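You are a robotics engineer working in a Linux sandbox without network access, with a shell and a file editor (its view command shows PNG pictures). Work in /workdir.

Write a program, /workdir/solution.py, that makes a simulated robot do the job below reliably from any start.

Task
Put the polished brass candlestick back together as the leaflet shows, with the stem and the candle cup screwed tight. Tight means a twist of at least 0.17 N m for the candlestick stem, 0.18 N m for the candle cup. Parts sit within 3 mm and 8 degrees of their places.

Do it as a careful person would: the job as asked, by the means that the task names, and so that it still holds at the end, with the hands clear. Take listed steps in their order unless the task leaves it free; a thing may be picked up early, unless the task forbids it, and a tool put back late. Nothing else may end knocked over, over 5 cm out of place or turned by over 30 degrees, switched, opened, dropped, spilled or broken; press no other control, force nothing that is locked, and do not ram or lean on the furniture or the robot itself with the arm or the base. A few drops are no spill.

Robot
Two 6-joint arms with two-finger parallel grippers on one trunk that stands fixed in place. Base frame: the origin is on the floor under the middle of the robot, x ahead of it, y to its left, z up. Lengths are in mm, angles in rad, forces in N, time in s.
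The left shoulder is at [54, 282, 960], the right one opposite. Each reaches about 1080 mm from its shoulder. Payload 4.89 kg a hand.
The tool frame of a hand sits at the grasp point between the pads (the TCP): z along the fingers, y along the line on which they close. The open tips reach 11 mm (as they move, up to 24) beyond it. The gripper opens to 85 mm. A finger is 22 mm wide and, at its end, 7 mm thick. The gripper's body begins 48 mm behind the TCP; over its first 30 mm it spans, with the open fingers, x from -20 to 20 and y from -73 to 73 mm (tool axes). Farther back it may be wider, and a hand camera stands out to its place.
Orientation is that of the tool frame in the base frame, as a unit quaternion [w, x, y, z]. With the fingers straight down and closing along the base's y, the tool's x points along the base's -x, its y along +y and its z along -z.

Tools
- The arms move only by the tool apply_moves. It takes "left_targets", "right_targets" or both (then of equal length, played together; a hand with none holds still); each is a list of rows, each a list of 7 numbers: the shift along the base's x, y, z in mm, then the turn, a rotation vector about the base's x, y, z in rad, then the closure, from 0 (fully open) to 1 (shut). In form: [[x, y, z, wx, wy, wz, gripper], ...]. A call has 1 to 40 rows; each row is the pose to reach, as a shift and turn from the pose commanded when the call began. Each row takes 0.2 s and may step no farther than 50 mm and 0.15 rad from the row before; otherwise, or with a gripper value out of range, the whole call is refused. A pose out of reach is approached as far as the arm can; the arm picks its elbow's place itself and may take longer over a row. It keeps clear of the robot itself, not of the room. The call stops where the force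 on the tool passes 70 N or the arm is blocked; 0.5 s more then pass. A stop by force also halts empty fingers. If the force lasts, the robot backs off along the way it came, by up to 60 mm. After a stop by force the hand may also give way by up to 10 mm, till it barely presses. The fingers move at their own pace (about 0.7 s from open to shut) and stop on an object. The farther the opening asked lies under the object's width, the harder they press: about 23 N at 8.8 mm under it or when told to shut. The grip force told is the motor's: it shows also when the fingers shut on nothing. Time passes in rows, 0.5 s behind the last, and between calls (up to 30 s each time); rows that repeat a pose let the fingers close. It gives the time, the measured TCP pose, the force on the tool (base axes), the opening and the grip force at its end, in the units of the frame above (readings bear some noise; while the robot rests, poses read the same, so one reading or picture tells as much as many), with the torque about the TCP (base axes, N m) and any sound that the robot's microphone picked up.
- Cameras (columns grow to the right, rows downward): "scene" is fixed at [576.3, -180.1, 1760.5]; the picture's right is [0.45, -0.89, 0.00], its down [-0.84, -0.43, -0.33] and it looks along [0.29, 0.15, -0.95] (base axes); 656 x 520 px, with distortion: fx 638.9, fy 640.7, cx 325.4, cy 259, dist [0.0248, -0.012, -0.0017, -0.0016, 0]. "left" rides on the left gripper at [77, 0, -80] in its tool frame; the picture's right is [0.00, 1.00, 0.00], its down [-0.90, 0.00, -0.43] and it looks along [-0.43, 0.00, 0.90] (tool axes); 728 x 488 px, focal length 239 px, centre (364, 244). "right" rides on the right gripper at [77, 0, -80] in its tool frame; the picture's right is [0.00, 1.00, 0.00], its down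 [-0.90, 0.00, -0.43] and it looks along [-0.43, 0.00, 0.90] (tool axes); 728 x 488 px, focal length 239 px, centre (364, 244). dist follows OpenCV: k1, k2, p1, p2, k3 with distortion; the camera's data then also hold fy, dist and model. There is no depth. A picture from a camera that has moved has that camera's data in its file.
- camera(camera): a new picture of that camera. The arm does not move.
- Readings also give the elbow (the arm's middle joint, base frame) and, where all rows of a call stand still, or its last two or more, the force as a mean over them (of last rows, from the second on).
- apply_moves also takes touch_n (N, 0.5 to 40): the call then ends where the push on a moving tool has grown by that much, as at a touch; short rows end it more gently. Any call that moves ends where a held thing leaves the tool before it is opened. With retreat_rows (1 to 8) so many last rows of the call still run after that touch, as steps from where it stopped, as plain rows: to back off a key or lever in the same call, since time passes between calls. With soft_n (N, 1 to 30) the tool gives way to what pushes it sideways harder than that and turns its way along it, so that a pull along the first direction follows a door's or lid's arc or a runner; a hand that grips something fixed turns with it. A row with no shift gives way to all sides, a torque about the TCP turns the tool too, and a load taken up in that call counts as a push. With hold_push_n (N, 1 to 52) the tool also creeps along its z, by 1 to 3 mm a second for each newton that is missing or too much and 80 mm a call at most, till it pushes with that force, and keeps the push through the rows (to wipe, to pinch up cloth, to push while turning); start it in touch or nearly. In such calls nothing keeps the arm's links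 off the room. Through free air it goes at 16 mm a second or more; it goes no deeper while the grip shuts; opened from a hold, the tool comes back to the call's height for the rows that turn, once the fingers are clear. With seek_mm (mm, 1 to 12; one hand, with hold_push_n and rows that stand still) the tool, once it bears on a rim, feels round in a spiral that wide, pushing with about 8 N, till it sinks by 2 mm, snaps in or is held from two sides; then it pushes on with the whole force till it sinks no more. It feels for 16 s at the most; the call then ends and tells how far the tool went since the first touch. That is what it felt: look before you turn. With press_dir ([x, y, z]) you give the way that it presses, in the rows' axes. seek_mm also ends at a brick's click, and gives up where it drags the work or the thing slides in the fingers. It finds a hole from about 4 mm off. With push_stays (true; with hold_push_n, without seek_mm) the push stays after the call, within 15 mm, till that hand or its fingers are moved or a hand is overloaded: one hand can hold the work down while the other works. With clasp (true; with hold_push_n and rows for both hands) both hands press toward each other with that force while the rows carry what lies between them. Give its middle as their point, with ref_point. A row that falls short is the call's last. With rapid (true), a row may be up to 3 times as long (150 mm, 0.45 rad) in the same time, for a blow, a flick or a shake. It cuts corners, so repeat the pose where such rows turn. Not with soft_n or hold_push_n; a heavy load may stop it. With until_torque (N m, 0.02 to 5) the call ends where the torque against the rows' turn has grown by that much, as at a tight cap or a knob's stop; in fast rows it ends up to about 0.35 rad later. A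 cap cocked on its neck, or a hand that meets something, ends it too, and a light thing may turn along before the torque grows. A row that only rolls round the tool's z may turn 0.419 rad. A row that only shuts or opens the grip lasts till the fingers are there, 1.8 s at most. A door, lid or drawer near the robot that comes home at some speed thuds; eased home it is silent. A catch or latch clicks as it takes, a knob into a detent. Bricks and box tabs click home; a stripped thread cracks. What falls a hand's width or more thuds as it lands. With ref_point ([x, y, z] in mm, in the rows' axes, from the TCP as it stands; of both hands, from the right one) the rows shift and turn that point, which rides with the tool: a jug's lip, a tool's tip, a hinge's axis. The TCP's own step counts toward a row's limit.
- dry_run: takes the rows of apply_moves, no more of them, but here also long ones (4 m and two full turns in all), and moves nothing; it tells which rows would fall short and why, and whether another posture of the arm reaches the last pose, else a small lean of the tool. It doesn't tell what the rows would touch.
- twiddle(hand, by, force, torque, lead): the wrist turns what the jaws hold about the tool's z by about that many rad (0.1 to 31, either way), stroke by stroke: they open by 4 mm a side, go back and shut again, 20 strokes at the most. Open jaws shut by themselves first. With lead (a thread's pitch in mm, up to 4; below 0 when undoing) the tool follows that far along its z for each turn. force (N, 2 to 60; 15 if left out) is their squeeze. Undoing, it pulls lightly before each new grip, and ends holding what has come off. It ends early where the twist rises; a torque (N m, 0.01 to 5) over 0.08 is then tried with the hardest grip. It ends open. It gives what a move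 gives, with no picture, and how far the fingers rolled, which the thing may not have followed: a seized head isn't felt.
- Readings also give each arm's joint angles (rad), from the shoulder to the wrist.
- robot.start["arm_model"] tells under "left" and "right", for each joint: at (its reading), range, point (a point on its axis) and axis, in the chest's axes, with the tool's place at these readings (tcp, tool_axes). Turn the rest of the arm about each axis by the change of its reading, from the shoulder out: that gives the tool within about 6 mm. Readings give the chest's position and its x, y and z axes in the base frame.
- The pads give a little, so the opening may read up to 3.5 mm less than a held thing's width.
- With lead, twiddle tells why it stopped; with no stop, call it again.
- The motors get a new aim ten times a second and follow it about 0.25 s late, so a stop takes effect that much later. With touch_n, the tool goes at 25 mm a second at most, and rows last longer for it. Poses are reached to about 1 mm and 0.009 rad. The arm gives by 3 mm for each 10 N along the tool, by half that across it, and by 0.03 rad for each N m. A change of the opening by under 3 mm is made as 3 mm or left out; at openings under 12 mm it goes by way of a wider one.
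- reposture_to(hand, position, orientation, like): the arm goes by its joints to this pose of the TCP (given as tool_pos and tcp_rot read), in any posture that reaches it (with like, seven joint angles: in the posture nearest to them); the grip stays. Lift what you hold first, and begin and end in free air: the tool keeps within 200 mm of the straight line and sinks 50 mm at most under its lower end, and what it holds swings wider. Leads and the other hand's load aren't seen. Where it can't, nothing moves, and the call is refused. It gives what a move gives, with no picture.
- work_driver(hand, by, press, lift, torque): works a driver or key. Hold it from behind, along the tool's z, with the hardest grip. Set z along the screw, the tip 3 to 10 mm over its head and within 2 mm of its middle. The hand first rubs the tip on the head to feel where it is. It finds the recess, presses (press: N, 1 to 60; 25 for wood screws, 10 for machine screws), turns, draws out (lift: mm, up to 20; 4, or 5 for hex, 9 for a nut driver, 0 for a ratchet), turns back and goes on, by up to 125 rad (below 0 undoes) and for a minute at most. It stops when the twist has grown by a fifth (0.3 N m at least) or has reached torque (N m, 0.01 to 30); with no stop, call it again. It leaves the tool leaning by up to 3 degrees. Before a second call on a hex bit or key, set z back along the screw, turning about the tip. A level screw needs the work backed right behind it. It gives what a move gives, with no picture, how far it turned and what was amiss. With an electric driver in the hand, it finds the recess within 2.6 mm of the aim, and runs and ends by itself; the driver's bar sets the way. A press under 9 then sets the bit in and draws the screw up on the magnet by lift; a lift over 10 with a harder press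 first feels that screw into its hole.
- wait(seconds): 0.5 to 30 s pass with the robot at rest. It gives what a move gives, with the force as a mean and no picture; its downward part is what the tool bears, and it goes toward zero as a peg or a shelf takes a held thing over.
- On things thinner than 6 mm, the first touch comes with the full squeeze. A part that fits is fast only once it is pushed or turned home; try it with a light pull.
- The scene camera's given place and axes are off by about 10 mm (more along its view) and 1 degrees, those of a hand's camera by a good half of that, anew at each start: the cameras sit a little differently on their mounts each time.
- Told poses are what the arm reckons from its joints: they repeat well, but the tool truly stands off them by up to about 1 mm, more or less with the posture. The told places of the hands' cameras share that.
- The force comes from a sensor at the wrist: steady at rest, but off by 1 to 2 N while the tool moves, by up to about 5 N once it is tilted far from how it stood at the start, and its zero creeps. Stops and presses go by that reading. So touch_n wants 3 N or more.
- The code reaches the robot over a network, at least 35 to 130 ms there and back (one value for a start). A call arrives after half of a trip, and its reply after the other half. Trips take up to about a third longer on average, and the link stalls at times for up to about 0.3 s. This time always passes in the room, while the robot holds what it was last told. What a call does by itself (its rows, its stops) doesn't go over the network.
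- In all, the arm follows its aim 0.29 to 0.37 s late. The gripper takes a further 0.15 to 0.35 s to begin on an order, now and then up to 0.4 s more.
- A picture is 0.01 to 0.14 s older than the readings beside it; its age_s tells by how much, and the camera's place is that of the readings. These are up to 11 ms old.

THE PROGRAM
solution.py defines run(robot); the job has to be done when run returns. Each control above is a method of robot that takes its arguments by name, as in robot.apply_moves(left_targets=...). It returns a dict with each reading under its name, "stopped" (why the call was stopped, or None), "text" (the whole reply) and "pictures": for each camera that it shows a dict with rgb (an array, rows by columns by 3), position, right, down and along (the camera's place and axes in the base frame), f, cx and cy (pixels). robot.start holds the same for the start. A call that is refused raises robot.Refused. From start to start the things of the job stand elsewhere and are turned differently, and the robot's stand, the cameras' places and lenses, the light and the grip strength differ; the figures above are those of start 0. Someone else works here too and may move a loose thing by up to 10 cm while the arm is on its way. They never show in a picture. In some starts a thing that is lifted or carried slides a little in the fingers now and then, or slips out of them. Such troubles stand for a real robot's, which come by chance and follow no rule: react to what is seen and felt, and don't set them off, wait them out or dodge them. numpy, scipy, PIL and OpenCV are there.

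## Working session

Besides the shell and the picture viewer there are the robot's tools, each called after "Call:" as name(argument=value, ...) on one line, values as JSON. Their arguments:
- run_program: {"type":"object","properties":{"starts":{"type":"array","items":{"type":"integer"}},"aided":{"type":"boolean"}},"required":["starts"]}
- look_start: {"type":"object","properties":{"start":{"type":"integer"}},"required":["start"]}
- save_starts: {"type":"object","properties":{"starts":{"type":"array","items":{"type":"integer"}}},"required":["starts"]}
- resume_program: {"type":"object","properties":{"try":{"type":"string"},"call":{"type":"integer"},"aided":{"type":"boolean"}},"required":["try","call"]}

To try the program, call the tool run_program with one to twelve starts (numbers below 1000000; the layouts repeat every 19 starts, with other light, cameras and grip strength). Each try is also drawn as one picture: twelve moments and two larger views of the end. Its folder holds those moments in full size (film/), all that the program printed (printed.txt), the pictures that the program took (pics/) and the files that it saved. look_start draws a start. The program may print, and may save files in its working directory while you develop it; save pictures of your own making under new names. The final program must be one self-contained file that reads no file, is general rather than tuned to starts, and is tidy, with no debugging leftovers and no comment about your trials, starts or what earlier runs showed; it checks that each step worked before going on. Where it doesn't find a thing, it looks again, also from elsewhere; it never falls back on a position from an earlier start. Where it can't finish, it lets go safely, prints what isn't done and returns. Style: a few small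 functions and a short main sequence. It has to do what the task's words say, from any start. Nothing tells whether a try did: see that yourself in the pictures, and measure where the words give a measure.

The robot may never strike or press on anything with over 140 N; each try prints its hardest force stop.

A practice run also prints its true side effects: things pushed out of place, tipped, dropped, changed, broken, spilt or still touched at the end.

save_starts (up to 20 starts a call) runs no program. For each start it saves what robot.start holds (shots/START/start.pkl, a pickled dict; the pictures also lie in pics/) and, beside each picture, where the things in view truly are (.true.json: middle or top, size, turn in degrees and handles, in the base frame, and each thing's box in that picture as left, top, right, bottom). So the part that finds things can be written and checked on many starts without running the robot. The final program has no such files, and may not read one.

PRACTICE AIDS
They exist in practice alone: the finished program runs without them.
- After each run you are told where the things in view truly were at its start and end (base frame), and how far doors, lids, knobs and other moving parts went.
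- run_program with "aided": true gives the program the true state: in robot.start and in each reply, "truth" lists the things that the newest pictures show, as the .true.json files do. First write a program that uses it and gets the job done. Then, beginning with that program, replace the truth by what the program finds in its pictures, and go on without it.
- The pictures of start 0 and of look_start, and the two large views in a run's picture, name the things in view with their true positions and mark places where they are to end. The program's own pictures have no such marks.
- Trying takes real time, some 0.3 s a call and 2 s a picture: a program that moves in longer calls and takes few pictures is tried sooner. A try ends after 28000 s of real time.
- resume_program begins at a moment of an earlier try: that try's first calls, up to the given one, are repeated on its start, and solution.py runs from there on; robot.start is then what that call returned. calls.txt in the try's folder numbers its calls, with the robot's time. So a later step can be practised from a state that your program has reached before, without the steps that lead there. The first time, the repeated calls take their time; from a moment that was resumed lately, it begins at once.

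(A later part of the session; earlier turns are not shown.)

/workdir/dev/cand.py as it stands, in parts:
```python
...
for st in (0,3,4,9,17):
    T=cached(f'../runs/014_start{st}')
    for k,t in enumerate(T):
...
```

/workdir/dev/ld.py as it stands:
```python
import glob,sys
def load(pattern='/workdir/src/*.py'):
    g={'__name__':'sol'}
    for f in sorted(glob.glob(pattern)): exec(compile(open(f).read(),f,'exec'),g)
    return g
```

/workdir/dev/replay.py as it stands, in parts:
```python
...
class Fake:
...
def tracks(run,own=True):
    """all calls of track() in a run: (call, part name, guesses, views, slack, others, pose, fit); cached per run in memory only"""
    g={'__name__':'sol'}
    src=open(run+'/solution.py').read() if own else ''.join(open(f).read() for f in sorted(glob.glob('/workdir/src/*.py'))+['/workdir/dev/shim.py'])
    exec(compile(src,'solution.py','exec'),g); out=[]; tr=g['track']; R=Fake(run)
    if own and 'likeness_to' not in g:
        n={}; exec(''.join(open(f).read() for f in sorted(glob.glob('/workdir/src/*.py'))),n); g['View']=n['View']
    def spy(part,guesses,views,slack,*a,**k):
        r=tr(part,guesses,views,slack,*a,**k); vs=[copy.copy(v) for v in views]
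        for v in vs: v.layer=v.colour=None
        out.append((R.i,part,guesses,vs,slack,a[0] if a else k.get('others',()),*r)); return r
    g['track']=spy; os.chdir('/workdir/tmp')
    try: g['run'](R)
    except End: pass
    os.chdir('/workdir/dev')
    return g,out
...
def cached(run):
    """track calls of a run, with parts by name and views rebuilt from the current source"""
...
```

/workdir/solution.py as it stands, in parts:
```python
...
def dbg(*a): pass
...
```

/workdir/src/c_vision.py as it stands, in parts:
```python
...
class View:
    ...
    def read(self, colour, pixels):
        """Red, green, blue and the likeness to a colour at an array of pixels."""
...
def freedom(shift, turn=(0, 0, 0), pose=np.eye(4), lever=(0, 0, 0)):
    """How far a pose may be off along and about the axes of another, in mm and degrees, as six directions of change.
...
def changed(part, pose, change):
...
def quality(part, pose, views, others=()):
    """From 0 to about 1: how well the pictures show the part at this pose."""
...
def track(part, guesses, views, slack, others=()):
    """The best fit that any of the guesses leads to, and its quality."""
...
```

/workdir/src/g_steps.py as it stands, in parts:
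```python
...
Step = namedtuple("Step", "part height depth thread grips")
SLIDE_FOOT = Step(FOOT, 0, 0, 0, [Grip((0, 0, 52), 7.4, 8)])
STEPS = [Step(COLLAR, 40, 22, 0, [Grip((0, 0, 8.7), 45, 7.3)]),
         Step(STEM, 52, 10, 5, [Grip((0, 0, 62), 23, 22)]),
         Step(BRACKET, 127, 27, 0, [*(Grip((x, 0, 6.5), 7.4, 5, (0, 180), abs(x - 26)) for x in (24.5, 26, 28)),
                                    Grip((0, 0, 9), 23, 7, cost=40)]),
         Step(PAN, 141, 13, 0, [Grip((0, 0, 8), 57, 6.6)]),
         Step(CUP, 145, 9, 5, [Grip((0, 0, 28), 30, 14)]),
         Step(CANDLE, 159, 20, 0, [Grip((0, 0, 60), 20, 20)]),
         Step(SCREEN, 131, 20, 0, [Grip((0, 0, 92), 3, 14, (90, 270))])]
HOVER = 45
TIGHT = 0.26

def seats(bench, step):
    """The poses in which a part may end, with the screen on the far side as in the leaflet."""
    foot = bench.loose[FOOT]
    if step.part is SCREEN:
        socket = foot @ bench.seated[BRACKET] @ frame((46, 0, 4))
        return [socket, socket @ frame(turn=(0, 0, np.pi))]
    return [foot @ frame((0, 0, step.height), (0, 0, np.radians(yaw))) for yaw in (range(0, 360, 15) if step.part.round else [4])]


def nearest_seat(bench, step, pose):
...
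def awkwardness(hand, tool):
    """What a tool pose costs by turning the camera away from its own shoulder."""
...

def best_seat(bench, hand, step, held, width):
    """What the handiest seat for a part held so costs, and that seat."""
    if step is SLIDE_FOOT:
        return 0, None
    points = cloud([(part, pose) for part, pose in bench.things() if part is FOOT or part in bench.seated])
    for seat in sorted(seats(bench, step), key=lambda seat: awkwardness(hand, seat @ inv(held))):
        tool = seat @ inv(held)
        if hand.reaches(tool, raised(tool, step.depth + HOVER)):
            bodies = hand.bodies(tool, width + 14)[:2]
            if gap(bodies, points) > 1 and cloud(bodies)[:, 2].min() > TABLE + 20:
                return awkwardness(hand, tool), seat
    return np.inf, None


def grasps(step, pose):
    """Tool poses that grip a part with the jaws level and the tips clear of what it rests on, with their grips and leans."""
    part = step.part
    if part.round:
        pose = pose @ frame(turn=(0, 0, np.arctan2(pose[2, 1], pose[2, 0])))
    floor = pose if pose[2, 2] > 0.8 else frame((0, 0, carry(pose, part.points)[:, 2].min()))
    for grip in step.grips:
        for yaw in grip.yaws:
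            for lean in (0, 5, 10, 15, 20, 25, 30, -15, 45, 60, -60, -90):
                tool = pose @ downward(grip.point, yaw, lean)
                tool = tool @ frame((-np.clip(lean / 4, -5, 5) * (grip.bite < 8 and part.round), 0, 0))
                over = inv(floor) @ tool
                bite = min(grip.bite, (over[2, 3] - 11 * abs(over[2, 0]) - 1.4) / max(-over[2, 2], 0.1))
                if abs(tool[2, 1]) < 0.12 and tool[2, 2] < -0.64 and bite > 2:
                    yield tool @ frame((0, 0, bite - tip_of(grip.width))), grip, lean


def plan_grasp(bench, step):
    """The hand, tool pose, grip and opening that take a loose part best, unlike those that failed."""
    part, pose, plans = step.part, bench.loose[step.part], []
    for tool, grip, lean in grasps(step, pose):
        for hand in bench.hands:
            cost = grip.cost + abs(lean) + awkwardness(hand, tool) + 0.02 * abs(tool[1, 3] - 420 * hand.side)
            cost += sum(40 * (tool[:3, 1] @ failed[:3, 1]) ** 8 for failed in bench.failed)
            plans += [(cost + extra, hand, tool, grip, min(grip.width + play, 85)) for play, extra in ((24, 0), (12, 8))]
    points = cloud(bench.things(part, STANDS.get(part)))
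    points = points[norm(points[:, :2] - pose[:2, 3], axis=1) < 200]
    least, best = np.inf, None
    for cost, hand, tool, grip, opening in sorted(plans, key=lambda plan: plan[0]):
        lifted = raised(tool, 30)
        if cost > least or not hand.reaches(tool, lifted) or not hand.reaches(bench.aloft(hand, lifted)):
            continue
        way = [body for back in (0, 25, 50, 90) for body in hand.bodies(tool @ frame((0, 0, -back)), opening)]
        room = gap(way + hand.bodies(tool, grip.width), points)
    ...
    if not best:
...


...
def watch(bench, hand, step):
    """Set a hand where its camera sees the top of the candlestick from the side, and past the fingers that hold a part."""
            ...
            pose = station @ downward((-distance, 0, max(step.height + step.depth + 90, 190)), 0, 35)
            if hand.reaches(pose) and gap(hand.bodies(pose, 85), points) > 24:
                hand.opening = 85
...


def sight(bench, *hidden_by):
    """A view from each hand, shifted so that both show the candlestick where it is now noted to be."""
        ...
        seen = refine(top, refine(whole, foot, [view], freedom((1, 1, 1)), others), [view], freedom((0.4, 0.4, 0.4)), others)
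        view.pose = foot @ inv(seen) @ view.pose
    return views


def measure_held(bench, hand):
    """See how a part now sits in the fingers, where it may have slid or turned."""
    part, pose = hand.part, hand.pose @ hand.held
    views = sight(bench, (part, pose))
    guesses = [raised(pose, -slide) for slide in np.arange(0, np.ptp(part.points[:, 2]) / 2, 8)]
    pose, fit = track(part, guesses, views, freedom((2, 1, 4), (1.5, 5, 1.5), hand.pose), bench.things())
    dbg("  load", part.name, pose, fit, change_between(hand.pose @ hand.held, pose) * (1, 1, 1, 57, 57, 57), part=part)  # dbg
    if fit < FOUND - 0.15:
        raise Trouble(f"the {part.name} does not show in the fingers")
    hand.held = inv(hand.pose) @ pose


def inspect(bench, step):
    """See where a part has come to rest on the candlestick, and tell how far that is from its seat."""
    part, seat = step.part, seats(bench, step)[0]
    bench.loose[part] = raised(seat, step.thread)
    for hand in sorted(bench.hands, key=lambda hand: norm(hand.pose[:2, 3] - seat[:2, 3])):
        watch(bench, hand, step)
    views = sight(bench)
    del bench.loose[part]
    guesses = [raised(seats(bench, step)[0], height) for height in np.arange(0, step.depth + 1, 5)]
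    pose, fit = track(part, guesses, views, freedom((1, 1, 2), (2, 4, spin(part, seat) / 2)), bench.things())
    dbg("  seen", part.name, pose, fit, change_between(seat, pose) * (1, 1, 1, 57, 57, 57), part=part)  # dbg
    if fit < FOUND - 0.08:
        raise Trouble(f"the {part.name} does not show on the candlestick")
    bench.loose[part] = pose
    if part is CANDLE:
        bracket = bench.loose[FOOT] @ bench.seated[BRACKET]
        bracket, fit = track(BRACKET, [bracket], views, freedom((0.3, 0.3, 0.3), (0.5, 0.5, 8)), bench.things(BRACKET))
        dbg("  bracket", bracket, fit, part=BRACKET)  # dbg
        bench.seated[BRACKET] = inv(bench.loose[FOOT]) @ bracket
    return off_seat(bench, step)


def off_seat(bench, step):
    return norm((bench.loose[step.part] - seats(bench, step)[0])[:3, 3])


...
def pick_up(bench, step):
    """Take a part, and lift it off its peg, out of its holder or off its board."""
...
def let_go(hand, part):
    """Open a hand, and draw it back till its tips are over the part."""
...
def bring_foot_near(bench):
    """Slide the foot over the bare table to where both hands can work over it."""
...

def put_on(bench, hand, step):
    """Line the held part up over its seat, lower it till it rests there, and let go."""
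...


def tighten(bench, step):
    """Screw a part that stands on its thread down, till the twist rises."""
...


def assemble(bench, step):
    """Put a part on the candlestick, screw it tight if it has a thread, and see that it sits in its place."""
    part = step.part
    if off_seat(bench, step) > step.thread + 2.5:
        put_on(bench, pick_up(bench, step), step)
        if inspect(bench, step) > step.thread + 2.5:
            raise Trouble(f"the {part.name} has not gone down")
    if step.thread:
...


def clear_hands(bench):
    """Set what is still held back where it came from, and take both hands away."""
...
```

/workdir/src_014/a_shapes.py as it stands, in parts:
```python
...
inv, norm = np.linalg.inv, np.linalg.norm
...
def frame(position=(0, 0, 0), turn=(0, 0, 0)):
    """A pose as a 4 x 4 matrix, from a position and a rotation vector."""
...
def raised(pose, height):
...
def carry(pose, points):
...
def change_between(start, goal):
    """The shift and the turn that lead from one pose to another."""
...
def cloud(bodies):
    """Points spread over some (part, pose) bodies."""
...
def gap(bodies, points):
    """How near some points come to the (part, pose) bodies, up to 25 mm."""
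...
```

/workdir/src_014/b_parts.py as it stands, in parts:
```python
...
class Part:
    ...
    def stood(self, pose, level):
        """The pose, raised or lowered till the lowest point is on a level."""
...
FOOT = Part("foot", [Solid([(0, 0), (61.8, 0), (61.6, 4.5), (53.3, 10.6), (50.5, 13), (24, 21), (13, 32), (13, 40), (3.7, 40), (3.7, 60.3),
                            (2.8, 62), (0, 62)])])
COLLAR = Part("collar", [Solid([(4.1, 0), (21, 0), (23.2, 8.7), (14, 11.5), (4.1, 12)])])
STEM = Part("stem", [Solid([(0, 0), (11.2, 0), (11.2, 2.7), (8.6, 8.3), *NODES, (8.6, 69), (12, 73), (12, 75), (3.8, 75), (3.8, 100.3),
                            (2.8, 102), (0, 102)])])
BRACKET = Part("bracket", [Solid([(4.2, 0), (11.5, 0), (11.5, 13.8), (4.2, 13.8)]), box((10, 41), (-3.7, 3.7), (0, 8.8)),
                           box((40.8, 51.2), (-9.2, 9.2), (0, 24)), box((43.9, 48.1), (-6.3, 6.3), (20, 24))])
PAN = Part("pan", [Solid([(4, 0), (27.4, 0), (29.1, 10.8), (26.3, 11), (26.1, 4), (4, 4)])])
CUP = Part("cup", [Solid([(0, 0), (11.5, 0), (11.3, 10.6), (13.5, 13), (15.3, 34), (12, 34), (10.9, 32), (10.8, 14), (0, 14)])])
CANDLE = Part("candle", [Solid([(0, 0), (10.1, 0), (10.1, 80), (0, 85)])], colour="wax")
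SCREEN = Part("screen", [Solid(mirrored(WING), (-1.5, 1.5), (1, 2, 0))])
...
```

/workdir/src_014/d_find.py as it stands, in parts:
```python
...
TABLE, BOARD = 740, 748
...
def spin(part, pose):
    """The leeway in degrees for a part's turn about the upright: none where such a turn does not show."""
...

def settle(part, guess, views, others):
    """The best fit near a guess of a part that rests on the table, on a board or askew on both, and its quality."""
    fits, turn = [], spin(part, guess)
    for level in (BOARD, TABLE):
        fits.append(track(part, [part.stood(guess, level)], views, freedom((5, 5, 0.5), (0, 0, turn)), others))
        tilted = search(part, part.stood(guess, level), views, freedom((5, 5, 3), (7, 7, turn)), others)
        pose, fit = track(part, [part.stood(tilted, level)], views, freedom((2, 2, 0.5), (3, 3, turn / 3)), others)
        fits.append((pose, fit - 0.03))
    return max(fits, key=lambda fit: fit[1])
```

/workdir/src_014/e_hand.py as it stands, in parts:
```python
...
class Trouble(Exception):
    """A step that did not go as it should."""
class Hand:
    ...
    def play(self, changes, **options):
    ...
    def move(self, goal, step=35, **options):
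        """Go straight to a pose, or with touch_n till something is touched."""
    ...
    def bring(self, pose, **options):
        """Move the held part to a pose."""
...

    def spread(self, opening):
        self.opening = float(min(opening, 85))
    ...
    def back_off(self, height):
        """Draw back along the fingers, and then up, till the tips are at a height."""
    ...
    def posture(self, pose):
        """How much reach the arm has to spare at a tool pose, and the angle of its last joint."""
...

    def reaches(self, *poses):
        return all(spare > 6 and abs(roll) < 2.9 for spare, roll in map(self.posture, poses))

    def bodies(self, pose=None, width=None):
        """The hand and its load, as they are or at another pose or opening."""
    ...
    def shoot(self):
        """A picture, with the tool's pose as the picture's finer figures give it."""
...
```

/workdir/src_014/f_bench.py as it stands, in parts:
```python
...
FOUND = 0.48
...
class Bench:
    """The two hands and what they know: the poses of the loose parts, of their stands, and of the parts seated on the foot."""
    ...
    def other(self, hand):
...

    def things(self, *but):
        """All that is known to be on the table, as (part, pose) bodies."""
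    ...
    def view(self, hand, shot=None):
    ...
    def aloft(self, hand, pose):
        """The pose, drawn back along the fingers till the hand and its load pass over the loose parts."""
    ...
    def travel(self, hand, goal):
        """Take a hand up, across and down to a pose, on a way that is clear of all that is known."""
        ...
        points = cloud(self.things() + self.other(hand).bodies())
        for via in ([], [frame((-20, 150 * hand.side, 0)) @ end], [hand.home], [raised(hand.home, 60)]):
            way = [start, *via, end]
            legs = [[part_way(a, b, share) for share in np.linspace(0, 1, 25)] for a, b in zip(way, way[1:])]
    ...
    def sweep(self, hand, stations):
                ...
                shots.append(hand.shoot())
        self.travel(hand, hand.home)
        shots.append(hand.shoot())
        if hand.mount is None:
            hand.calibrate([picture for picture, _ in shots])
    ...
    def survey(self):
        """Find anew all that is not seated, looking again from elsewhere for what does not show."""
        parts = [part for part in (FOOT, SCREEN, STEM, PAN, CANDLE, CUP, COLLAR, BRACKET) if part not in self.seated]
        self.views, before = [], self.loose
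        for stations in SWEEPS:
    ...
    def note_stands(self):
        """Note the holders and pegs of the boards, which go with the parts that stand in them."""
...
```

View /workdir/tmp/a.png

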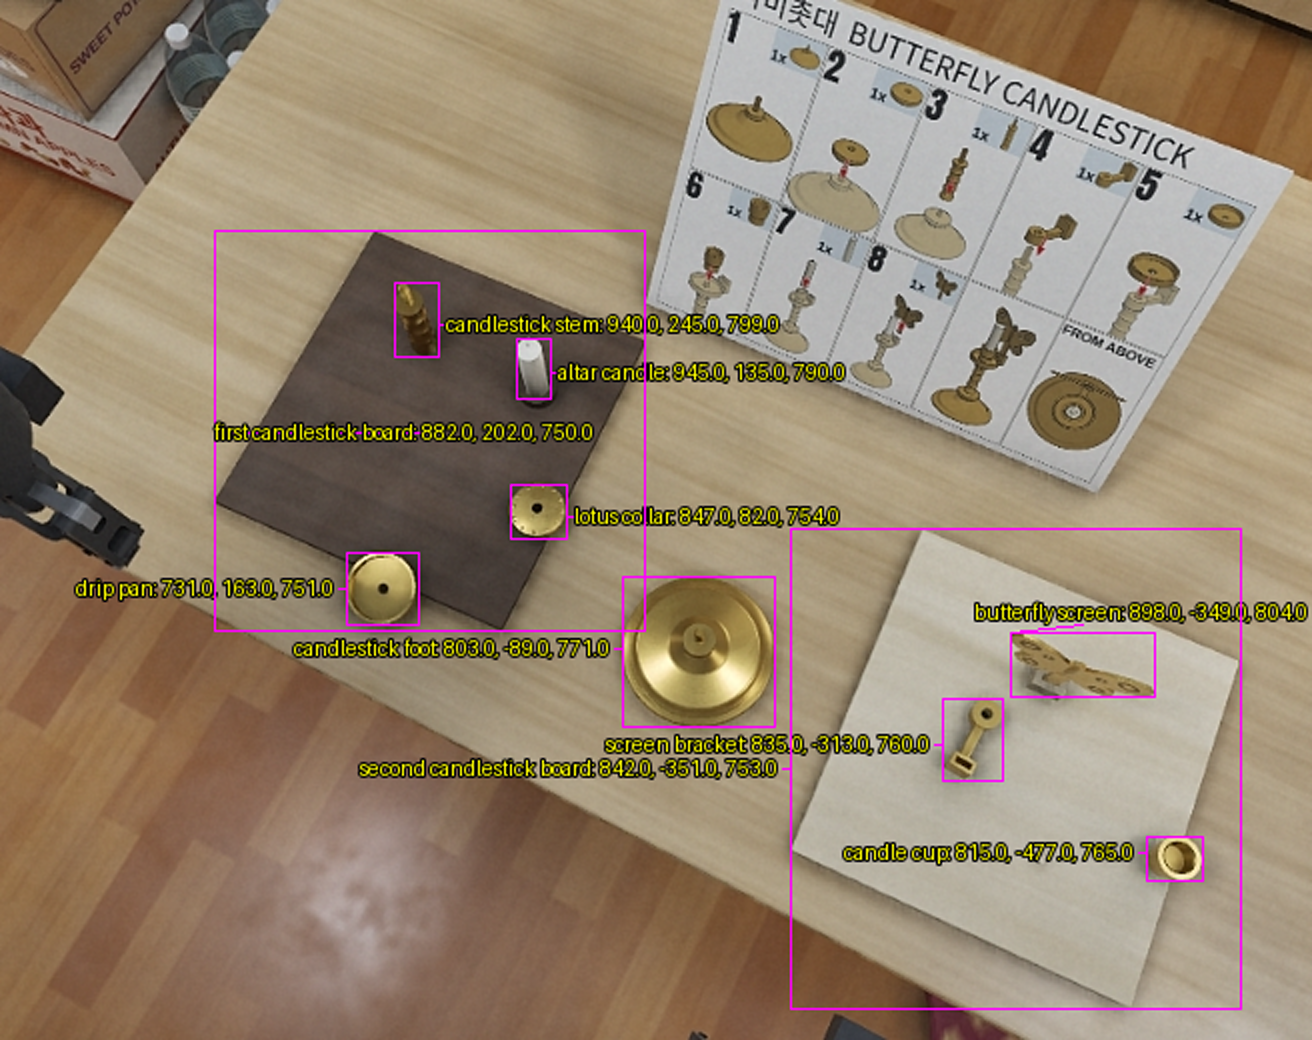

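```bash
cd /workdir/dev && cat > jumps.py <<'E'
import pickle,sys,numpy as np
for run in sys.argv[1:]:
    L=pickle.load(open(run+'/log.pkl','rb')); last={}; t=0; gripped=set()
    for i,(n,kw,r) in enumerate(L):
        t=r.get('time_s',t)
        if r.get('heard'): print(run[-12:],i,'heard',r['heard'])
        for k in r:
            if 'reach' in k: print(run[-12:],i,k,r[k])
        for h in ('left','right'):
            if r.get(h+'_finger_force',0)>5:
                p=np.array(r[h+'_tool_pos']); c=[(np.linalg.norm(np.array(v[0])-p),k) for k,v in last.items() if 'board' not in k]
                if c and min(c)[0]<70: gripped.add(min(c)[1])
        for x in r.get('truth') or []:
            k=x['name']
            if k in last and k not in gripped and np.linalg.norm(np.subtract(x['centre'],last[k][0]))>4: print(run[-12:],k,'moved between calls',last[k][1],i,'t %.0f'%t,last[k][0],x['centre'],x['tilt'])
            last[k]=(x['centre'],i)
E
python jumps.py ../runs/014_start{0,3,4,9,10,15,17}
```

```text
s/014_start0 65 left hand out of reach, approached as far as the arm can row 4 (row 4: joint 3 at its end (1 is at the shoulder); short by 19.0 mm and 0.0 rad)
s/014_start4 189 left hand out of reach, approached as far as the arm can row 4 (row 4: joint 3 at its end (1 is at the shoulder); short by 29.0 mm and 0.0 rad)
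s/014_start4 256 heard thud
/014_start10 altar candle moved between calls 156 157 t 407 [765.0, 184.0, 790.0] [763.0, 180.0, 790.0] 0
/014_start10 first candlestick board moved between calls 156 157 t 407 [721.0, 265.0, 750.0] [719.0, 260.0, 750.0] 0
/014_start15 butterfly screen moved between calls 185 186 t 471 [833.0, -472.0, 804.0] [839.0, -473.0, 804.0] 1
```

```bash
cd /workdir/dev && python calls.py ../runs/014_start10 149 159 "pan" | cut -c1-230; sed -n '/148 plan pan/,/width/p' ../runs/014_start10/dbg.txt | cut -c1-150; python picof.py 014_start10:151 014_start10:156:214,110,514,410
```

```text
149 apply_moves right 15 [-3.2, -171.8, 36.0, -0.37, 0.53, -1.18, 0.0] -> [ 619.8 -330.5 1020.1] z [-0.004  0.006 -1.   ] yz 0.006 w 85.1 F [0.3, 0.2, 0.8]  []
150 apply_moves left 11 [21.25, 46.98, -77.66, 0.47, 0.4, 0.68, 0.0] -> [644.5 141.9 906. ] z [ 0.001 -0.004 -1.   ] yz -0.003 w 85.1 F [0.1, 0.0, -1.4]  []
151 camera {'camera': 'left'} [([644.0, 138.0, 752.0], 16)]
152 apply_moves left 5 [-0.27, -3.33, -97.21, 0.01, -0.0, 0.0, 0.05] -> [644.2 138.4 808.9] z [ 0.003  0.003 -1.   ] yz 0.004 w 81.2 F [0.4, 0.3, -0.5]  []
153 camera {'camera': 'left'} [([644.0, 138.0, 752.0], 16)]
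154 apply_moves left 3 [2.14, -1.25, -20.27, 0.02, -0.01, -0.0, 0.05] -> [646.5 137.9 789. ] z [ 0.008  0.023 -1.   ] yz 0.024 w 81.2 F [-0.2, -0.8, -0.1]  []
155 apply_moves left 9 [0.12, -0.18, -26.96, -0.0, -0.0, -0.0, 0.05] -> [647.1 137.6 761.4] z [ 0.008  0.023 -1.   ] yz 0.024 w 81.2 F [0.2, 0.0, -0.9]  []
156 camera {'camera': 'left'} [([644.0, 138.0, 752.0], 16)]
157 apply_moves left 3 [0.0, 0.0, 0.0, 0.0, 0.0, 0.0, 1.0] -> [648.2 137.7 766.4] z [ 0.02   0.03  -0.999] yz 0.036 w 57.5 F [1.2, 1.3, 9.5]  []
158 apply_moves left 5 [-0.31, -0.64, 29.99, -0.0, 0.0, -0.0, 1.0] -> [646.9 136.4 791.4] z [ 0.01  0.02 -1.  ] yz 0.022 w 57.5 F [0.6, 0.3, -1.7]  []
159 apply_moves left 6 [-1.24, -2.62, 129.71, 0.0, 0.0, -0.0, 1.0] -> [645.2 134.6 921.2] z [ 0.01  0.02 -1.  ] yz 0.022 w 57.5 F [1.1, 0.3, -2.1]  []
148 plan pan left 5.73 57 81 <645.0 141.6 762.1 y-30 t0.0>
151  look pan <644.4 138.8 740.7 y-0 t0.3> 0.55 0.55 ERR[0.4 0.8 -5.8] t16 y175
153  look pan <646.8 138.2 740.6 y-0 t1.4> 0.54 0.54 ERR[2.8 0.1 -5.9] t16 y175
156  at grip [-0.48 0.12 0.64 -0.07 -0.13 -0.1] [0.2, 0.0, -0.9]
157  width 57.50 [1.2, 1.3, 9.5]
```

View /workdir/tmp/a.png

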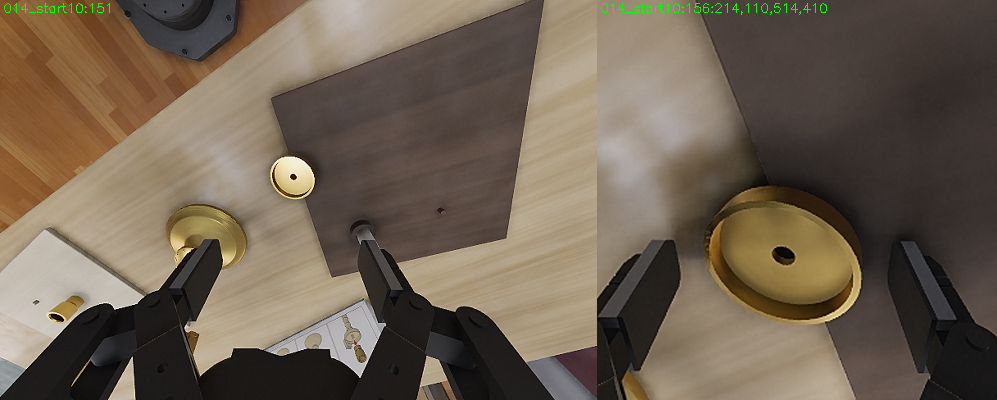

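```bash
cd /workdir/dev && (python -c "
import replay; replay.cached('../runs/014_start10')" >/dev/null 2>&1 &  python -c "
import replay; replay.cached('../runs/014_start15')" >/dev/null 2>&1; wait) ; cat > askew.py <<'E'
import sys,time; sys.path.insert(0,'/workdir/dev')
from replay import *
from viz import *
def tl(p): return '<%.1f %.1f %.1f t%.0f d%.0f>'%(*carry(p,part.middle),np.degrees(np.arccos(p[2,2])),np.degrees(np.arctan2(p[1,2],p[0,2])))
for st in (10,15,3,0):
    T=cached(f'../runs/014_start{st}'); L=pickle.load(open(f'../runs/014_start{st}/log.pkl','rb'))
    print(st,[(t['centre'],t['tilt']) for e in L[:20] for t in e[2].get('truth') or [] if 'pan' in t['name']][-1])
    S=[t for t in T if t[1].name=='pan' and t[6][2,3]<770]
    last={}
    for t in S:
        if t[0] not in last or t[7]>last[t[0]][7]: last[t[0]]=t
    for i,part,gs,views,sl,o,pose,fit in list(last.values())[:5]:
        t0=time.time(); flat=frame(pose[:3,3])
        F=[]
        for a in np.arange(6)*np.pi/3:
            g=part.stood(changed(part,flat,np.array([0,0,0,.24*np.cos(a),.24*np.sin(a),0])),TABLE)
            F.append(track(part,[g],views,freedom((4,4,1),(5,5,0)),o))
        b=max(F,key=lambda f:f[1])
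        print(' ',i,len(views),'was',tl(pose),'%.2f'%fit,'now',tl(b[0]),np.round([f[1] for f in F],2),'low %.1f'%carry(b[0],part.points)[:,2].min(),'%.1fs'%(time.time()-t0))
E
python askew.py
```

```text
10 ([644.0, 138.0, 752.0], 16)
  16 5 was <643.5 139.8 751.9 t17 d-95> 0.65 now <643.5 139.6 751.7 t17 d-96> [0.65 0.65 0.53 0.52 0.59 0.65] low 738.3 1.3s
  85 5 was <643.7 140.0 752.2 t17 d-99> 0.63 now <643.8 140.0 752.1 t18 d-102> [0.63 0.62 0.54 0.53 0.58 0.63] low 738.6 1.4s
  151 1 was <644.4 138.8 746.2 t0 d-133> 0.55 now <643.0 139.7 751.1 t6 d-37> [0.58 0.58 0.58 0.58 0.57 0.58] low 742.8 0.4s
  153 2 was <646.8 138.1 746.1 t1 d-116> 0.54 now <644.1 139.2 752.8 t16 d-101> [0.63 0.64 0.61 0.5  0.61 0.61] low 740.1 0.8s
15 ([713.0, 300.0, 753.0], 17)
  16 5 was <713.7 299.3 752.1 t17 d90> 0.67 now <713.7 299.3 751.9 t17 d90> [0.56 0.6  0.66 0.67 0.67 0.57] low 738.6 1.8s
  135 5 was <713.9 299.1 752.0 t17 d90> 0.67 now <713.9 299.1 752.0 t17 d92> [0.56 0.65 0.67 0.67 0.67 0.57] low 738.7 1.8s
  219 5 was <713.8 299.0 752.1 t17 d89> 0.66 now <713.8 299.1 752.1 t17 d92> [0.56 0.6  0.66 0.66 0.66 0.56] low 738.9 1.8s
  247 1 was <713.9 298.6 750.1 t14 d98> 0.60 now <713.3 300.1 753.3 t16 d88> [0.56 0.56 0.64 0.63 0.63 0.63] low 740.4 0.4s
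  249 2 was <714.0 299.2 751.3 t16 d100> 0.60 now <713.5 300.4 753.3 t16 d92> [0.53 0.64 0.64 0.64 0.64 0.6 ] low 740.4 0.7s
3 ([655.0, 262.0, 751.0], 13)
  16 5 was <654.7 262.9 749.8 t12 d-167> 0.56 now <654.8 262.9 749.9 t11 d-167> [0.56 0.52 0.54 0.55 0.56 0.56] low 739.4 1.5s
  121 1 was <654.7 263.0 750.1 t12 d-171> 0.53 now <653.1 263.2 753.6 t12 d-164> [0.56 0.54 0.53 0.55 0.55 0.56] low 742.7 0.4s
  123 2 was <654.8 262.8 751.0 t14 d-173> 0.56 now <653.1 263.0 753.2 t11 d-174> [0.59 0.55 0.59 0.58 0.58 0.58] low 742.5 0.8s
  162 5 was <635.0 261.2 743.6 t3 d-96> 0.57 now <634.3 261.6 748.7 t13 d115> [0.47 0.47 0.48 0.49 0.5  0.46] low 737.1 1.5s
  164 1 was <635.0 260.2 745.3 t0 d169> 0.58 now <633.4 261.1 751.7 t4 d-37> [0.61 0.61 0.61 0.59 0.59 0.57] low 744.1 0.4s
0 ([731.0, 163.0, 751.0], 13)
  16 5 was <731.8 163.8 749.5 t11 d-174> 0.62 now <731.9 164.0 750.1 t13 d-175> [0.62 0.62 0.61 0.6  0.62 0.62] low 738.6 1.8s
  138 5 was <732.1 163.7 749.6 t12 d-177> 0.61 now <732.2 163.8 750.4 t13 d-176> [0.61 0.61 0.6  0.6  0.61 0.61] low 738.7 1.7s
  167 1 was <732.5 163.8 750.0 t13 d-177> 0.56 now <731.4 163.9 752.7 t19 d160> [0.58 0.58 0.54 0.57 0.59 0.58] low 738.7 0.4s
  169 2 was <732.4 163.3 750.7 t14 d-178> 0.58 now <730.8 164.0 751.7 t17 d168> [0.6  0.59 0.6  0.57 0.6  0.6 ] low 738.7 0.7s
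```

```bash
cd /workdir && python - <<'E'
p='src/d_find.py'; s=open(p).read()
old=s[s.index('def settle('):]
new='''def settle(part, guess, views, others):
    """The best fit near a guess of a part that rests on the table, on a board or askew, and its quality."""
    turn = spin(part, guess)
    fits = [track(part, [part.stood(guess, level)], views, freedom((5, 5, 0.5), (0, 0, turn)), others) for level in (BOARD, TABLE)]
    tilts = [(0, 0, 0, 0.2 * np.cos(angle), 0.2 * np.sin(angle), 0) for angle in np.arange(5) * 2 * np.pi / 5]
    askew = [part.stood(changed(part, guess, np.array(tilt)), TABLE) for tilt in tilts]
    pose, fit = track(part, [part.stood(guess, BOARD), *askew], views, freedom((4, 4, 2), (5, 5, turn)), others)
    afloat = min(abs(part.stood(pose, level) - pose)[2, 3] for level in (BOARD, TABLE))
    return max(*fits, (pose, fit - 0.015 - 0.005 * afloat), key=lambda fit: fit[1])
'''
open(p,'w').write(s.replace(old,new))
p='src/b_parts.py'; s=open(p).read()
s=s.replace("(10.1, 80), (0, 85)]","(10.1, 80), (3.5, 85), (0, 85)]")
open(p,'w').write(s)
E
cat > dev/surv.py <<'E'
"""first survey of logged runs with the current source"""
import sys,time; sys.path.insert(0,'/workdir/dev')
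from replay import *
for run in sys.argv[1:]:
    g={'__name__':'sol'}; exec(''.join(open(f).read() for f in sorted(glob.glob('/workdir/src/*.py'))+['/workdir/dev/shim.py']),g)
    t0=time.time(); b=g['Bench'](g['_Spy'](Fake(run)))
    try: b.survey()
    except (End,g['Trouble']) as e: print('  !',e)
    print(run[-12:],'%.0fs'%(time.time()-t0),' | '.join(l.split()[2]+' '+l[l.index('>')-5:].replace('ERR','').rsplit(' y',1)[0].replace('> ',' q') for l in g['_LINES'] if 'find' in l and 'ERR' in l))
E
cd dev; (python surv.py ../runs/014_start{0,3,4,9} > ../tmp/s1.txt & python surv.py ../runs/014_start{10,15,17} > ../tmp/s2.txt; wait); cat ../tmp/s1.txt ../tmp/s2.txt
```

```text
s/014_start0 31s foot  t0.0 q0.71 [0.2 -0.1 -1.1] t0 | screen  t4.6 q0.66 [1.0 -0.2 -1.1] t4 | stem  t0.0 q0.74 [0.6 0.5 -0.4] t0 | pan t12.4 q0.60 [0.9 0.8 -1.4] t13 | candle  t0.0 q0.65 [0.3 0.4 0.7] t0 | cup  t0.0 q0.68 [-1.0 -0.9 -0.3] t0 | collar  t0.0 q0.69 [0.5 -0.2 -0.7] t0 | bracket  t0.0 q0.72 [0.6 -0.3 -0.8] t0
s/014_start3 33s foot  t0.0 q0.72 [-0.3 0.4 0.2] t0 | screen  t4.3 q0.63 [0.4 -0.3 0.2] t4 | stem  t0.0 q0.72 [0.8 0.5 -0.4] t0 | pan t10.8 q0.55 [-0.2 0.9 -1.3] t13 | pan t16.7 q0.38 [133.3 239.0 4.1] t13 | candle  t0.0 q0.70 [-0.1 -0.8 0.9] t0 | cup  t0.0 q0.70 [-1.0 -0.3 0.0] t0 | collar  t0.0 q0.69 [-0.3 0.0 0.2] t0 | bracket  t0.0 q0.73 [-0.0 -0.5 -0.1] t0
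s/014_start4 30s foot  t0.0 q0.71 [-0.8 1.5 -0.3] t0 | screen  t4.2 q0.64 [-0.3 0.5 -1.1] t4 | stem  t0.0 q0.74 [-0.4 1.2 -0.0] t0 | pan  t0.0 q0.65 [-0.2 1.1 0.2] t0 | candle  t0.0 q0.70 [-0.9 0.6 0.8] t0 | cup  t0.0 q0.73 [-0.7 0.9 -0.6] t0 | collar  t0.0 q0.67 [-1.5 1.8 0.1] t0 | bracket  t0.0 q0.69 [0.0 0.7 -0.6] t0
s/014_start9 36s foot  t0.0 q0.73 [1.2 -0.1 -0.3] t0 | screen  t4.8 q0.61 [1.0 -0.7 -0.3] t4 | stem  t0.0 q0.74 [0.9 -0.2 -0.3] t0 | pan  t0.0 q0.58 [1.6 0.0 -0.1] t0 | pan t21.7 q0.40 [26.6 95.3 -2.2] t0 | candle  t0.0 q0.72 [0.4 -0.5 0.8] t0 | cup  t0.0 q0.69 [0.5 -0.5 -0.2] t0 | collar  t0.0 q0.68 [1.3 0.4 0.0] t0 | bracket  t0.0 q0.67 [0.5 -0.4 -0.2] t0
/014_start10 29s foot  t0.0 q0.74 [-0.1 0.5 -0.7] t0 | screen  t3.9 q0.64 [0.1 -0.7 -0.5] t4 | stem  t0.0 q0.74 [-0.2 0.8 -0.2] t0 | pan t17.5 q0.63 [-0.5 1.8 -0.1] t16 | candle  t0.0 q0.76 [-0.3 1.0 0.5] t0 | cup  t0.0 q0.71 [0.1 0.3 -0.7] t0 | collar  t0.0 q0.64 [-0.9 1.0 0.5] t0 | bracket  t0.0 q0.73 [-0.7 -0.2 0.4] t0
/014_start15 34s foot  t0.0 q0.66 [0.8 -0.8 -0.3] t0 | screen  t4.9 q0.59 [0.2 -1.5 0.1] t4 | screen t90.0 q0.24 [-53.9 302.9 -54.6] t4 | stem  t0.0 q0.72 [0.6 -0.7 -0.3] t0 | pan t17.1 q0.64 [0.7 -0.7 -1.1] t17 | candle  t0.0 q0.64 [0.5 -0.8 0.5] t0 | cup  t0.0 q0.66 [0.2 -1.0 0.2] t0 | collar  t0.0 q0.69 [-0.2 -0.8 -0.1] t0 | bracket  t0.0 q0.65 [0.0 -0.8 -0.0] t0
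/014_start17 32s foot  t0.0 q0.74 [-0.9 -0.1 -0.2] t0 | screen  t4.3 q0.64 [0.2 -0.1 -0.7] t4 | stem  t0.0 q0.74 [-0.1 0.4 -0.9] t0 | pan  t0.0 q0.68 [-0.2 -0.2 0.3] t0 | candle  t0.0 q0.73 [-0.7 -0.5 0.7] t0 | cup  t0.0 q0.73 [-1.1 0.1 -0.2] t0 | collar t22.2 q0.66 [-0.3 -0.3 0.5] t22 | bracket  t0.0 q0.73 [-1.0 -0.5 -0.3] t0
```

```bash
cd /workdir && cat > dev/rests.py <<'E'
import sys,re,collections
R=collections.defaultdict(list)
for f in sys.argv[1:]:
    part=None; rest=None
    for l in open(f):
        w=l.split()
        if len(w)>2 and w[1]=='load': part=w[2]
        if len(w)>2 and w[1]=='rest': rest=float(re.findall(r'\[([^\]]*)\]',l)[0].split()[2]); R[part].append('%.1f'%rest)
        if len(w)>2 and w[1]=='seen' and rest is not None and w[2]==part: R[part][-1]+='/%.1f'%float(re.findall(r'\[([^\]]*)\]',l)[0].split()[2]); rest=None
for k,v in R.items(): print(k,' '.join(v))
E
python dev/rests.py runs/01[34]_*/dbg.txt; grep -h twiddle runs/014_start3/dbg.txt | cut -c1-150; grep -h -B1 -A6 "rest .*7.38" runs/014_start3/dbg.txt | cut -c1-150
```

```text
collar 0.2/-0.1 0.3/-0.4 -0.1/-0.3 21.1 0.9/0.1 0.8/-0.0 0.7/-0.1 0.4/0.1 0.9/0.0
stem 5.4/5.2 5.0/4.9 5.0/5.2 4.3/4.8 4.8/5.0 5.4/5.5 4.6/4.4 5.4/5.6
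bracket -1.4/0.3 0.3/0.8 -0.0/1.5 26.7 28.1 28.6 28.3/0.2 -0.1/1.1 0.3/1.5 0.8/1.3 -0.6/0.9 0.0/0.7
pan -0.3/-0.5 0.2/-0.3 -0.5/-0.3 -0.3/-0.6 0.1/-0.8 -0.6/-1.1 0.1/-0.6 -0.5/-0.5
cup 5.0/4.7 5.7/5.1 5.6/4.7 5.7/5.1 5.8/5.3 7.4/4.8 5.3/5.0 5.0/5.5
candle -0.1/1.3 0.5/2.3 0.8/2.3 0.1/1.4 1.0/1.6 0.8/1.4 0.1/0.7 0.4/1.6
screen -0.2/-0.2 19.1 19.0 0.8/-0.3 0.5/0.0 19.8 19.9 19.6 19.5/0.4 19.9 18.2 13.2 -0.4/-0.1 18.6 18.7 18.6 18.7/20.8 18.8 19.1 18.8 19.4/21.7 17.6 18.1 18.8 19.4/19.2 19.2 20.6 19.1 19.2/20.4 20.3 18.6 19.4 19.1/20.0 19.4 19.4 19.1 19.1/19.2 19.2 19.4 19.6 19.2/19.8 18.9 18.7 18.8 19.9/5.0 -0.6/-0.9
 85   twiddle  <743.0 25.8 858.7 y-154 t0.1> [0.1, -0.1, 0.2] 34.80
 86   twiddle the twist at the wrist rose to the torque asked for <743.2 26.7 857.3 y-36 t0.3> [-0.2, 0.2, 0.5] 34.80
259   twiddle  <742.9 26.9 924.9 y-154 t0.6> [0.3, -0.5, 0.2] 44.80
260   twiddle the twist at the wrist rose to the torque asked for <743.1 26.6 923.4 y9 t0.6> [0.0, 0.0, 0.2] 44.40
249    stop right stopped in row 6 (right hand): the force on the tool changed by as much as was asked; the  [743 26.8 928] [0.3, -1.3, -0.4]
249   rest [-0.19 0.14 7.38 -0.12 0.23 0.04] [0.3, -1.3, -0.4]
255   stack <743.0 26.3 739.5 y0 t0.0> 0.67 ERR[-0.0 -0.7 -0.5] t0 y221
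255   seen cup <742.8 26.0 889.4 y0 t0.3> 0.67 [0.31 -0.13 4.83 -0.28 0.2 0] ERR[-0.1 -0.9 -0.6] t0 y255
259   twiddle  <742.9 26.9 924.9 y-154 t0.6> [0.3, -0.5, 0.2] 44.80
260   twiddle the twist at the wrist rose to the torque asked for <743.1 26.6 923.4 y9 t0.6> [0.0, 0.0, 0.2] 44.40
265   stack <742.3 26.6 739.7 y0 t0.0> 0.67 ERR[0.3 0.6 -0.3] t0 y227
265   seen cup <742.1 26.4 884.4 y-0 t0.4> 0.67 [-0.88 0.11 -0.12 -0.06 0.37 -0] ERR[0.2 0.4 -0.6] t0 y233
```

```bash
cd /workdir && python - <<'E'
def sub(p,old,new):
    s=open(p).read(); assert s.count(old)==1,(p,old,s.count(old)); open(p,'w').write(s.replace(old,new))
def cut(p,a,b,new):
    s=open(p).read(); i=s.index(a); j=s.index(b,i) if b else len(s); open(p,'w').write(s[:i]+new+s[j:])
H='src/e_hand.py'; B='src/f_bench.py'; S='src/g_steps.py'
cut(H,'    def reaches(','    def bodies(','''    def strain(self, *poses):
        """What it costs that some poses lie near the ends of the arm's reach or roll; infinite beyond them."""
        spare, roll = np.transpose([self.posture(pose) for pose in poses])
        spare, roll = spare.min(), abs(roll).max()
        return max(20 - spare, 0) + 50 * max(roll - 2.6, 0) if spare > 3 and roll < 2.93 else np.inf

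''')
sub(H,'''    def spread(self, opening):''','''    def over(self, pose):
        """How high the held part is over a pose."""
        return (self.pose @ self.held - pose)[2, 3]

    def spread(self, opening):''')
sub(B,'''        for via in ([], [frame((-20, 150 * hand.side, 0)) @ end], [hand.home], [raised(hand.home, 60)]):
''','''        aside = frame((-20, 150 * hand.side, 0)) @ end
        for via in ([], [aside], [hand.home], [hand.home, aside], [raised(hand.home, 60)]):
''')
sub(B,'''    def things(self, *but):''','''    def holder(self, part):
        return next((hand for hand in self.hands if hand.part is part), None)

    def things(self, *but):''')
sub(B,'''        parts = [part for part in (FOOT, SCREEN, STEM, PAN, CANDLE, CUP, COLLAR, BRACKET) if part not in self.seated]
''','''        parts = [part for part in (FOOT, SCREEN, STEM, PAN, CANDLE, CUP, COLLAR, BRACKET) if part not in self.seated and not self.holder(part)]
''')
sub(B,'''        self.travel(hand, hand.home)
        shots.append(hand.shoot())
''','''        self.travel(hand, hand.home)
        shots.append(hand.shoot())
''')
sub(S,"Step(CANDLE, 159,","Step(CANDLE, 160,")
cut(S,'def best_seat(','def grasps(','''def best_seat(bench, hand, step, held, width):
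    """What the handiest seat for a part held so costs, and that seat."""
    if step is SLIDE_FOOT:
        return 0, None
    points = cloud([(part, pose) for part, pose in bench.things() if part is FOOT or part in bench.seated])
    tools = [seat @ inv(held) for seat in seats(bench, step)]
    costs = [awkwardness(hand, tool) + hand.strain(tool, raised(tool, step.depth + HOVER)) for tool in tools]
    for cost, tool in sorted(zip(costs, tools), key=lambda option: option[0]):
        bodies = hand.bodies(tool, width + 14)[:2]
        if cost < np.inf and gap(bodies, points) > 0.5 and cloud(bodies)[:, 2].min() > TABLE + 20:
            return cost + 4 * max(3 - gap(bodies, points), 0), tool @ held
    return np.inf, None


''')
sub(S,'''        lifted = raised(tool, 30)
        if cost > least or not hand.reaches(tool, lifted) or not hand.reaches(bench.aloft(hand, lifted)):
            continue
''','''        if cost >= least:
            break
        cost += hand.strain(tool, raised(tool, 30), bench.aloft(hand, raised(tool, 30)))
        if cost >= least:
            continue
''')
sub(S,"if hand.reaches(pose) and gap(","if hand.strain(pose) < np.inf and gap(")
cut(S,'''        view.pose = foot @ inv(seen) @ view.pose
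''','def off_seat(','''        view.pose = foot @ inv(seen) @ view.pose
    if CUP in bench.seated:
        bracket = foot @ bench.seated[BRACKET]
        slack = freedom((0.3, 0.3, 0.3), (0.3, 0.3, 6), lever=bracket[:3, :3] @ BRACKET.middle)
        bracket, fit = track(BRACKET, [bracket], views, slack, [*hidden_by, *bench.things(BRACKET)])
        dbg("  socket", bracket, carry(inv(foot) @ bracket, np.array([46, 0, 24])), fit, part=BRACKET)  # dbg
        if fit > FOUND - 0.08:
            x, y, _ = carry(inv(foot) @ bracket, SOCKET)
            bench.seated[BRACKET] = frame((x, y, bench.seated[BRACKET][2, 3]), (0, 0, np.arctan2(y, x))) @ frame((-SOCKET[0], 0, 0))
    return views


def measure_held(bench, hand):
    """See how a part now sits in the fingers, where it may have slid or turned."""
    part, pose = hand.part, hand.pose @ hand.held
    views = sight(bench, (part, pose))
    guesses = [raised(pose, -slide) for slide in np.arange(0, np.ptp(part.points[:, 2]) / 2, 8)]
    lever = carry(pose, part.middle) - carry(hand.pose, np.array([0, 0, 15]))
    slack = freedom((2, 1, 4), (1.5, 6, 6 if part is BRACKET else 1.5), hand.pose, lever)
    pose, fit = track(part, guesses, views, slack, bench.things())
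    dbg("  load", part.name, pose, fit, change_between(hand.pose @ hand.held, pose) * (1, 1, 1, 57, 57, 57), part=part)  # dbg
    if fit < FOUND - 0.15:
        raise Trouble(f"the {part.name} does not show in the fingers")
    hand.held = inv(hand.pose) @ pose


def inspect(bench, step):
    """See where a part has come to rest on the candlestick, and tell how far that is from its seat."""
    part, seat = step.part, seats(bench, step)[0]
    bench.loose[part] = raised(seat, step.thread)
    for hand in sorted(bench.hands, key=lambda hand: norm(hand.pose[:2, 3] - seat[:2, 3])):
        watch(bench, hand, step)
    views = sight(bench)
    del bench.loose[part]
    seat = seats(bench, step)[0]
    guesses = [raised(seat, height) for height in np.arange(0, step.depth + 1, 5)]
    slack = freedom((1, 1, 2), (2, 4, spin(part, seat) / 2), lever=seat[:3, :3] @ part.middle)
    pose, fit = track(part, guesses, views, slack, bench.things())
    dbg("  seen", part.name, pose, fit, change_between(seat, pose) * (1, 1, 1, 57, 57, 57), part=part)  # dbg
    if fit < FOUND - 0.15:
        raise Trouble(f"the {part.name} does not show on the candlestick")
    bench.loose[part] = pose
    return off_seat(bench, step)


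''')
sub(S,"bench.seated[BRACKET] @ frame((46, 0, 4))","bench.seated[BRACKET] @ frame(SOCKET)")
sub(S,"HOVER = 45\n","SOCKET = np.array([46, 0, 4])\nHOVER = 45\n")
cut(S,'def put_on(','def tighten(','''def lower(hand, seat):
    """Lower the held part till it bears, feeling round for the slot if the screen misses it, and tell how high it stays."""
    hand.bring(raised(seat, -3), step=2, touch_n=5)
    dbg("  rest", change_between(seat, hand.pose @ hand.held) * (1, 1, 1, 57, 57, 57), hand.force)  # dbg
    if hand.part is SCREEN and hand.over(seat) > 8:
        hand.play(np.zeros((3, 6)), hold_push_n=6, seek_mm=2.5, press_dir=[0, 0, -1])
        dbg("  sought", change_between(seat, hand.pose @ hand.held) * (1, 1, 1, 57, 57, 57), hand.force)  # dbg
    return hand.over(seat)


def put_on(bench, hand, step):
    """Line the held part up over its seat, lower it till it rests there, and let go."""
    seat = best_seat(bench, hand, step, hand.held, hand.width)[1]
    if seat is None:
        raise Trouble(f"the {step.part.name} cannot be brought over its seat")
    bench.travel(hand, raised(seat, step.depth + HOVER) @ inv(hand.held))
    watch(bench, bench.other(hand), step)
    for _ in range(4):
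        for height in (15, 4):
            measure_held(bench, hand)
            seat = nearest_seat(bench, step, hand.pose @ hand.held)
            hand.bring(raised(seat, step.depth + height), step=12)
        dbg("  at entry", change_between(hand.pose @ hand.held, raised(seat, step.depth + 4)) * (1, 1, 1, 57, 57, 57))  # dbg
        if lower(hand, raised(seat, step.thread)) < 2.5:
            return let_go(hand, step.part)
        hand.move(raised(hand.pose, step.depth + 25 - hand.over(seat)), step=10)
    raise Trouble(f"the {step.part.name} does not go on")


''')
sub(S,'''    if off_seat(bench, step) > step.thread + 2.5:
        put_on(bench, pick_up(bench, step), step)
        if inspect(bench, step) > step.thread + 2.5:
''','''    if bench.holder(part) or off_seat(bench, step) > step.thread + 3:
        put_on(bench, bench.holder(part) or pick_up(bench, step), step)
        if inspect(bench, step) > step.thread + 3:
''')
cut(S,'def clear_hands(',None,'''def clear_hands(bench, keep=False):
    """Take both hands away, and unless told to keep it, stand what is still held back where it came from."""
    for hand in sorted(bench.hands, key=lambda hand: hand.part is not None):
        hand.play(np.zeros((2, 6)))
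        if hand.opening == 0 and (hand.width < 1.2 or not hand.part):
            hand.part = None
            hand.spread(hand.width + 14)
        if hand.part and not keep:
            bench.travel(hand, raised(hand.origin, HOVER) @ inv(hand.held))
            lower(hand, hand.origin)
            let_go(hand, hand.part)
        below = cloud(bench.things())
        hand.back_off(below[norm(below[:, :2] - hand.pose[:2, 3], axis=1) < 60, 2].max(initial=0) + 20)
        bench.travel(hand, hand.home)
        hand.spread(0 if hand.part else 85)


def take_stock(bench, step, keep):
    """After a mishap, find the part on the candlestick, or else find everything anew."""
    clear_hands(bench, keep)
    if step is not SLIDE_FOOT and not bench.holder(step.part) and (step.part not in bench.loose or off_seat(bench, step) < 40):
        try:
            return inspect(bench, step)
        except Trouble:
            clear_hands(bench)
    bench.survey()


def persist(bench, step):
    """Do a step, taking stock and trying again when something goes wrong."""
    for attempt in range(7):
        try:
            if attempt:
                take_stock(bench, step, keep=attempt % 2 or step.part is SCREEN and attempt != 4)
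            return bring_foot_near(bench) if step is SLIDE_FOOT else assemble(bench, step)
        except (Trouble, bench.robot.Refused) as trouble:
            dbg("TROUBLE", trouble)  # dbg
            print(f"{step.part.name}: {trouble}")
    raise Trouble(f"the {step.part.name} could not be put in its place")


def run(robot):
    bench = Bench(robot)
    try:
        bench.survey()
        bench.note_stands()
        for step in [SLIDE_FOOT, *STEPS]:
            persist(bench, step)
    except Trouble as trouble:
        print(f"Stopped: {trouble}. Not done:", ", ".join(step.part.name for step in STEPS if step.part not in bench.seated))
    clear_hands(bench)
''')
E
cd dev; python plans.py collar,stem,bracket,pan,cup,candle,screen 0 9 17 | cut -c1-120
```

```text
0 collar [847.  82.] yaw 0 left cost 7 (0, 0, 8.7) open 69 toolyaw -30 lean -0 0.2s
0 stem [940. 245.] yaw 0 left cost 9 (0, 0, 62) open 47 toolyaw -30 lean -5 0.2s
0 bracket [ 855. -314.] yaw 176 right cost 39 (26, 0, 6.5) open 31.4 toolyaw -4 lean -0 0.3s
0 pan [731. 163.] yaw 0 left cost 5 (0, 0, 8) open 81 toolyaw -30 lean -0 0.1s
0 cup [ 815. -477.] yaw 0 right cost 1 (0, 0, 28) open 54 toolyaw 30 lean -0 0.1s
0 candle [945. 135.] yaw 0 left cost 16 (0, 0, 60) open 44 toolyaw -30 lean -10 0.2s
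0 screen [ 902. -349.] yaw 2 right cost 14 (0, 0, 92) open 27 toolyaw 92 lean -0 0.1s
9 collar [694. 477.] yaw 0 left cost 1 (0, 0, 8.7) open 69 toolyaw -30 lean -0 0.0s
9 stem [866. 402.] yaw 0 left cost 1 (0, 0, 62) open 47 toolyaw -30 lean -0 0.0s
9 bracket [ 710. -175.] yaw 0 right cost 6 (26, 0, 6.5) open 31.4 toolyaw -0 lean -0 0.0s
9 pan [664. 384.] yaw 0 left cost 1 (0, 0, 8) open 81 toolyaw -30 lean -0 0.0s
9 cup [ 722. -249.] yaw 0 right cost 7 (0, 0, 28) open 54 toolyaw 75 lean -0 0.1s
9 candle [865. 292.] yaw 0 left cost 3 (0, 0, 60) open 44 toolyaw -30 lean -0 0.0s
9 screen [ 861. -245.] yaw 0 right cost 27 (0, 0, 92) open 27 toolyaw 90 lean -10 0.1s
17 collar [669. 289.] yaw 0 left cost 3 (0, 0, 8.7) open 69 toolyaw -30 lean -0 0.0s
17 stem [879. 334.] yaw 0 left cost 2 (0, 0, 62) open 47 toolyaw -30 lean -0 0.0s
17 bracket [ 776. -233.] yaw -65 right cost 35 (26, 0, 6.5) open 31.4 toolyaw -65 lean -15 0.2s
17 pan [775. 321.] yaw 0 left cost 2 (0, 0, 8) open 81 toolyaw -30 lean -0 0.0s
17 cup [ 727. -304.] yaw 0 right cost 2 (0, 0, 28) open 54 toolyaw 30 lean -0 0.0s
17 candle [870. 225.] yaw 0 left cost 4 (0, 0, 60) open 44 toolyaw -30 lean -0 0.0s
17 screen [ 845. -310.] yaw 0 right cost 25 (0, 0, 92) open 27 toolyaw 90 lean -10 0.1s
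```

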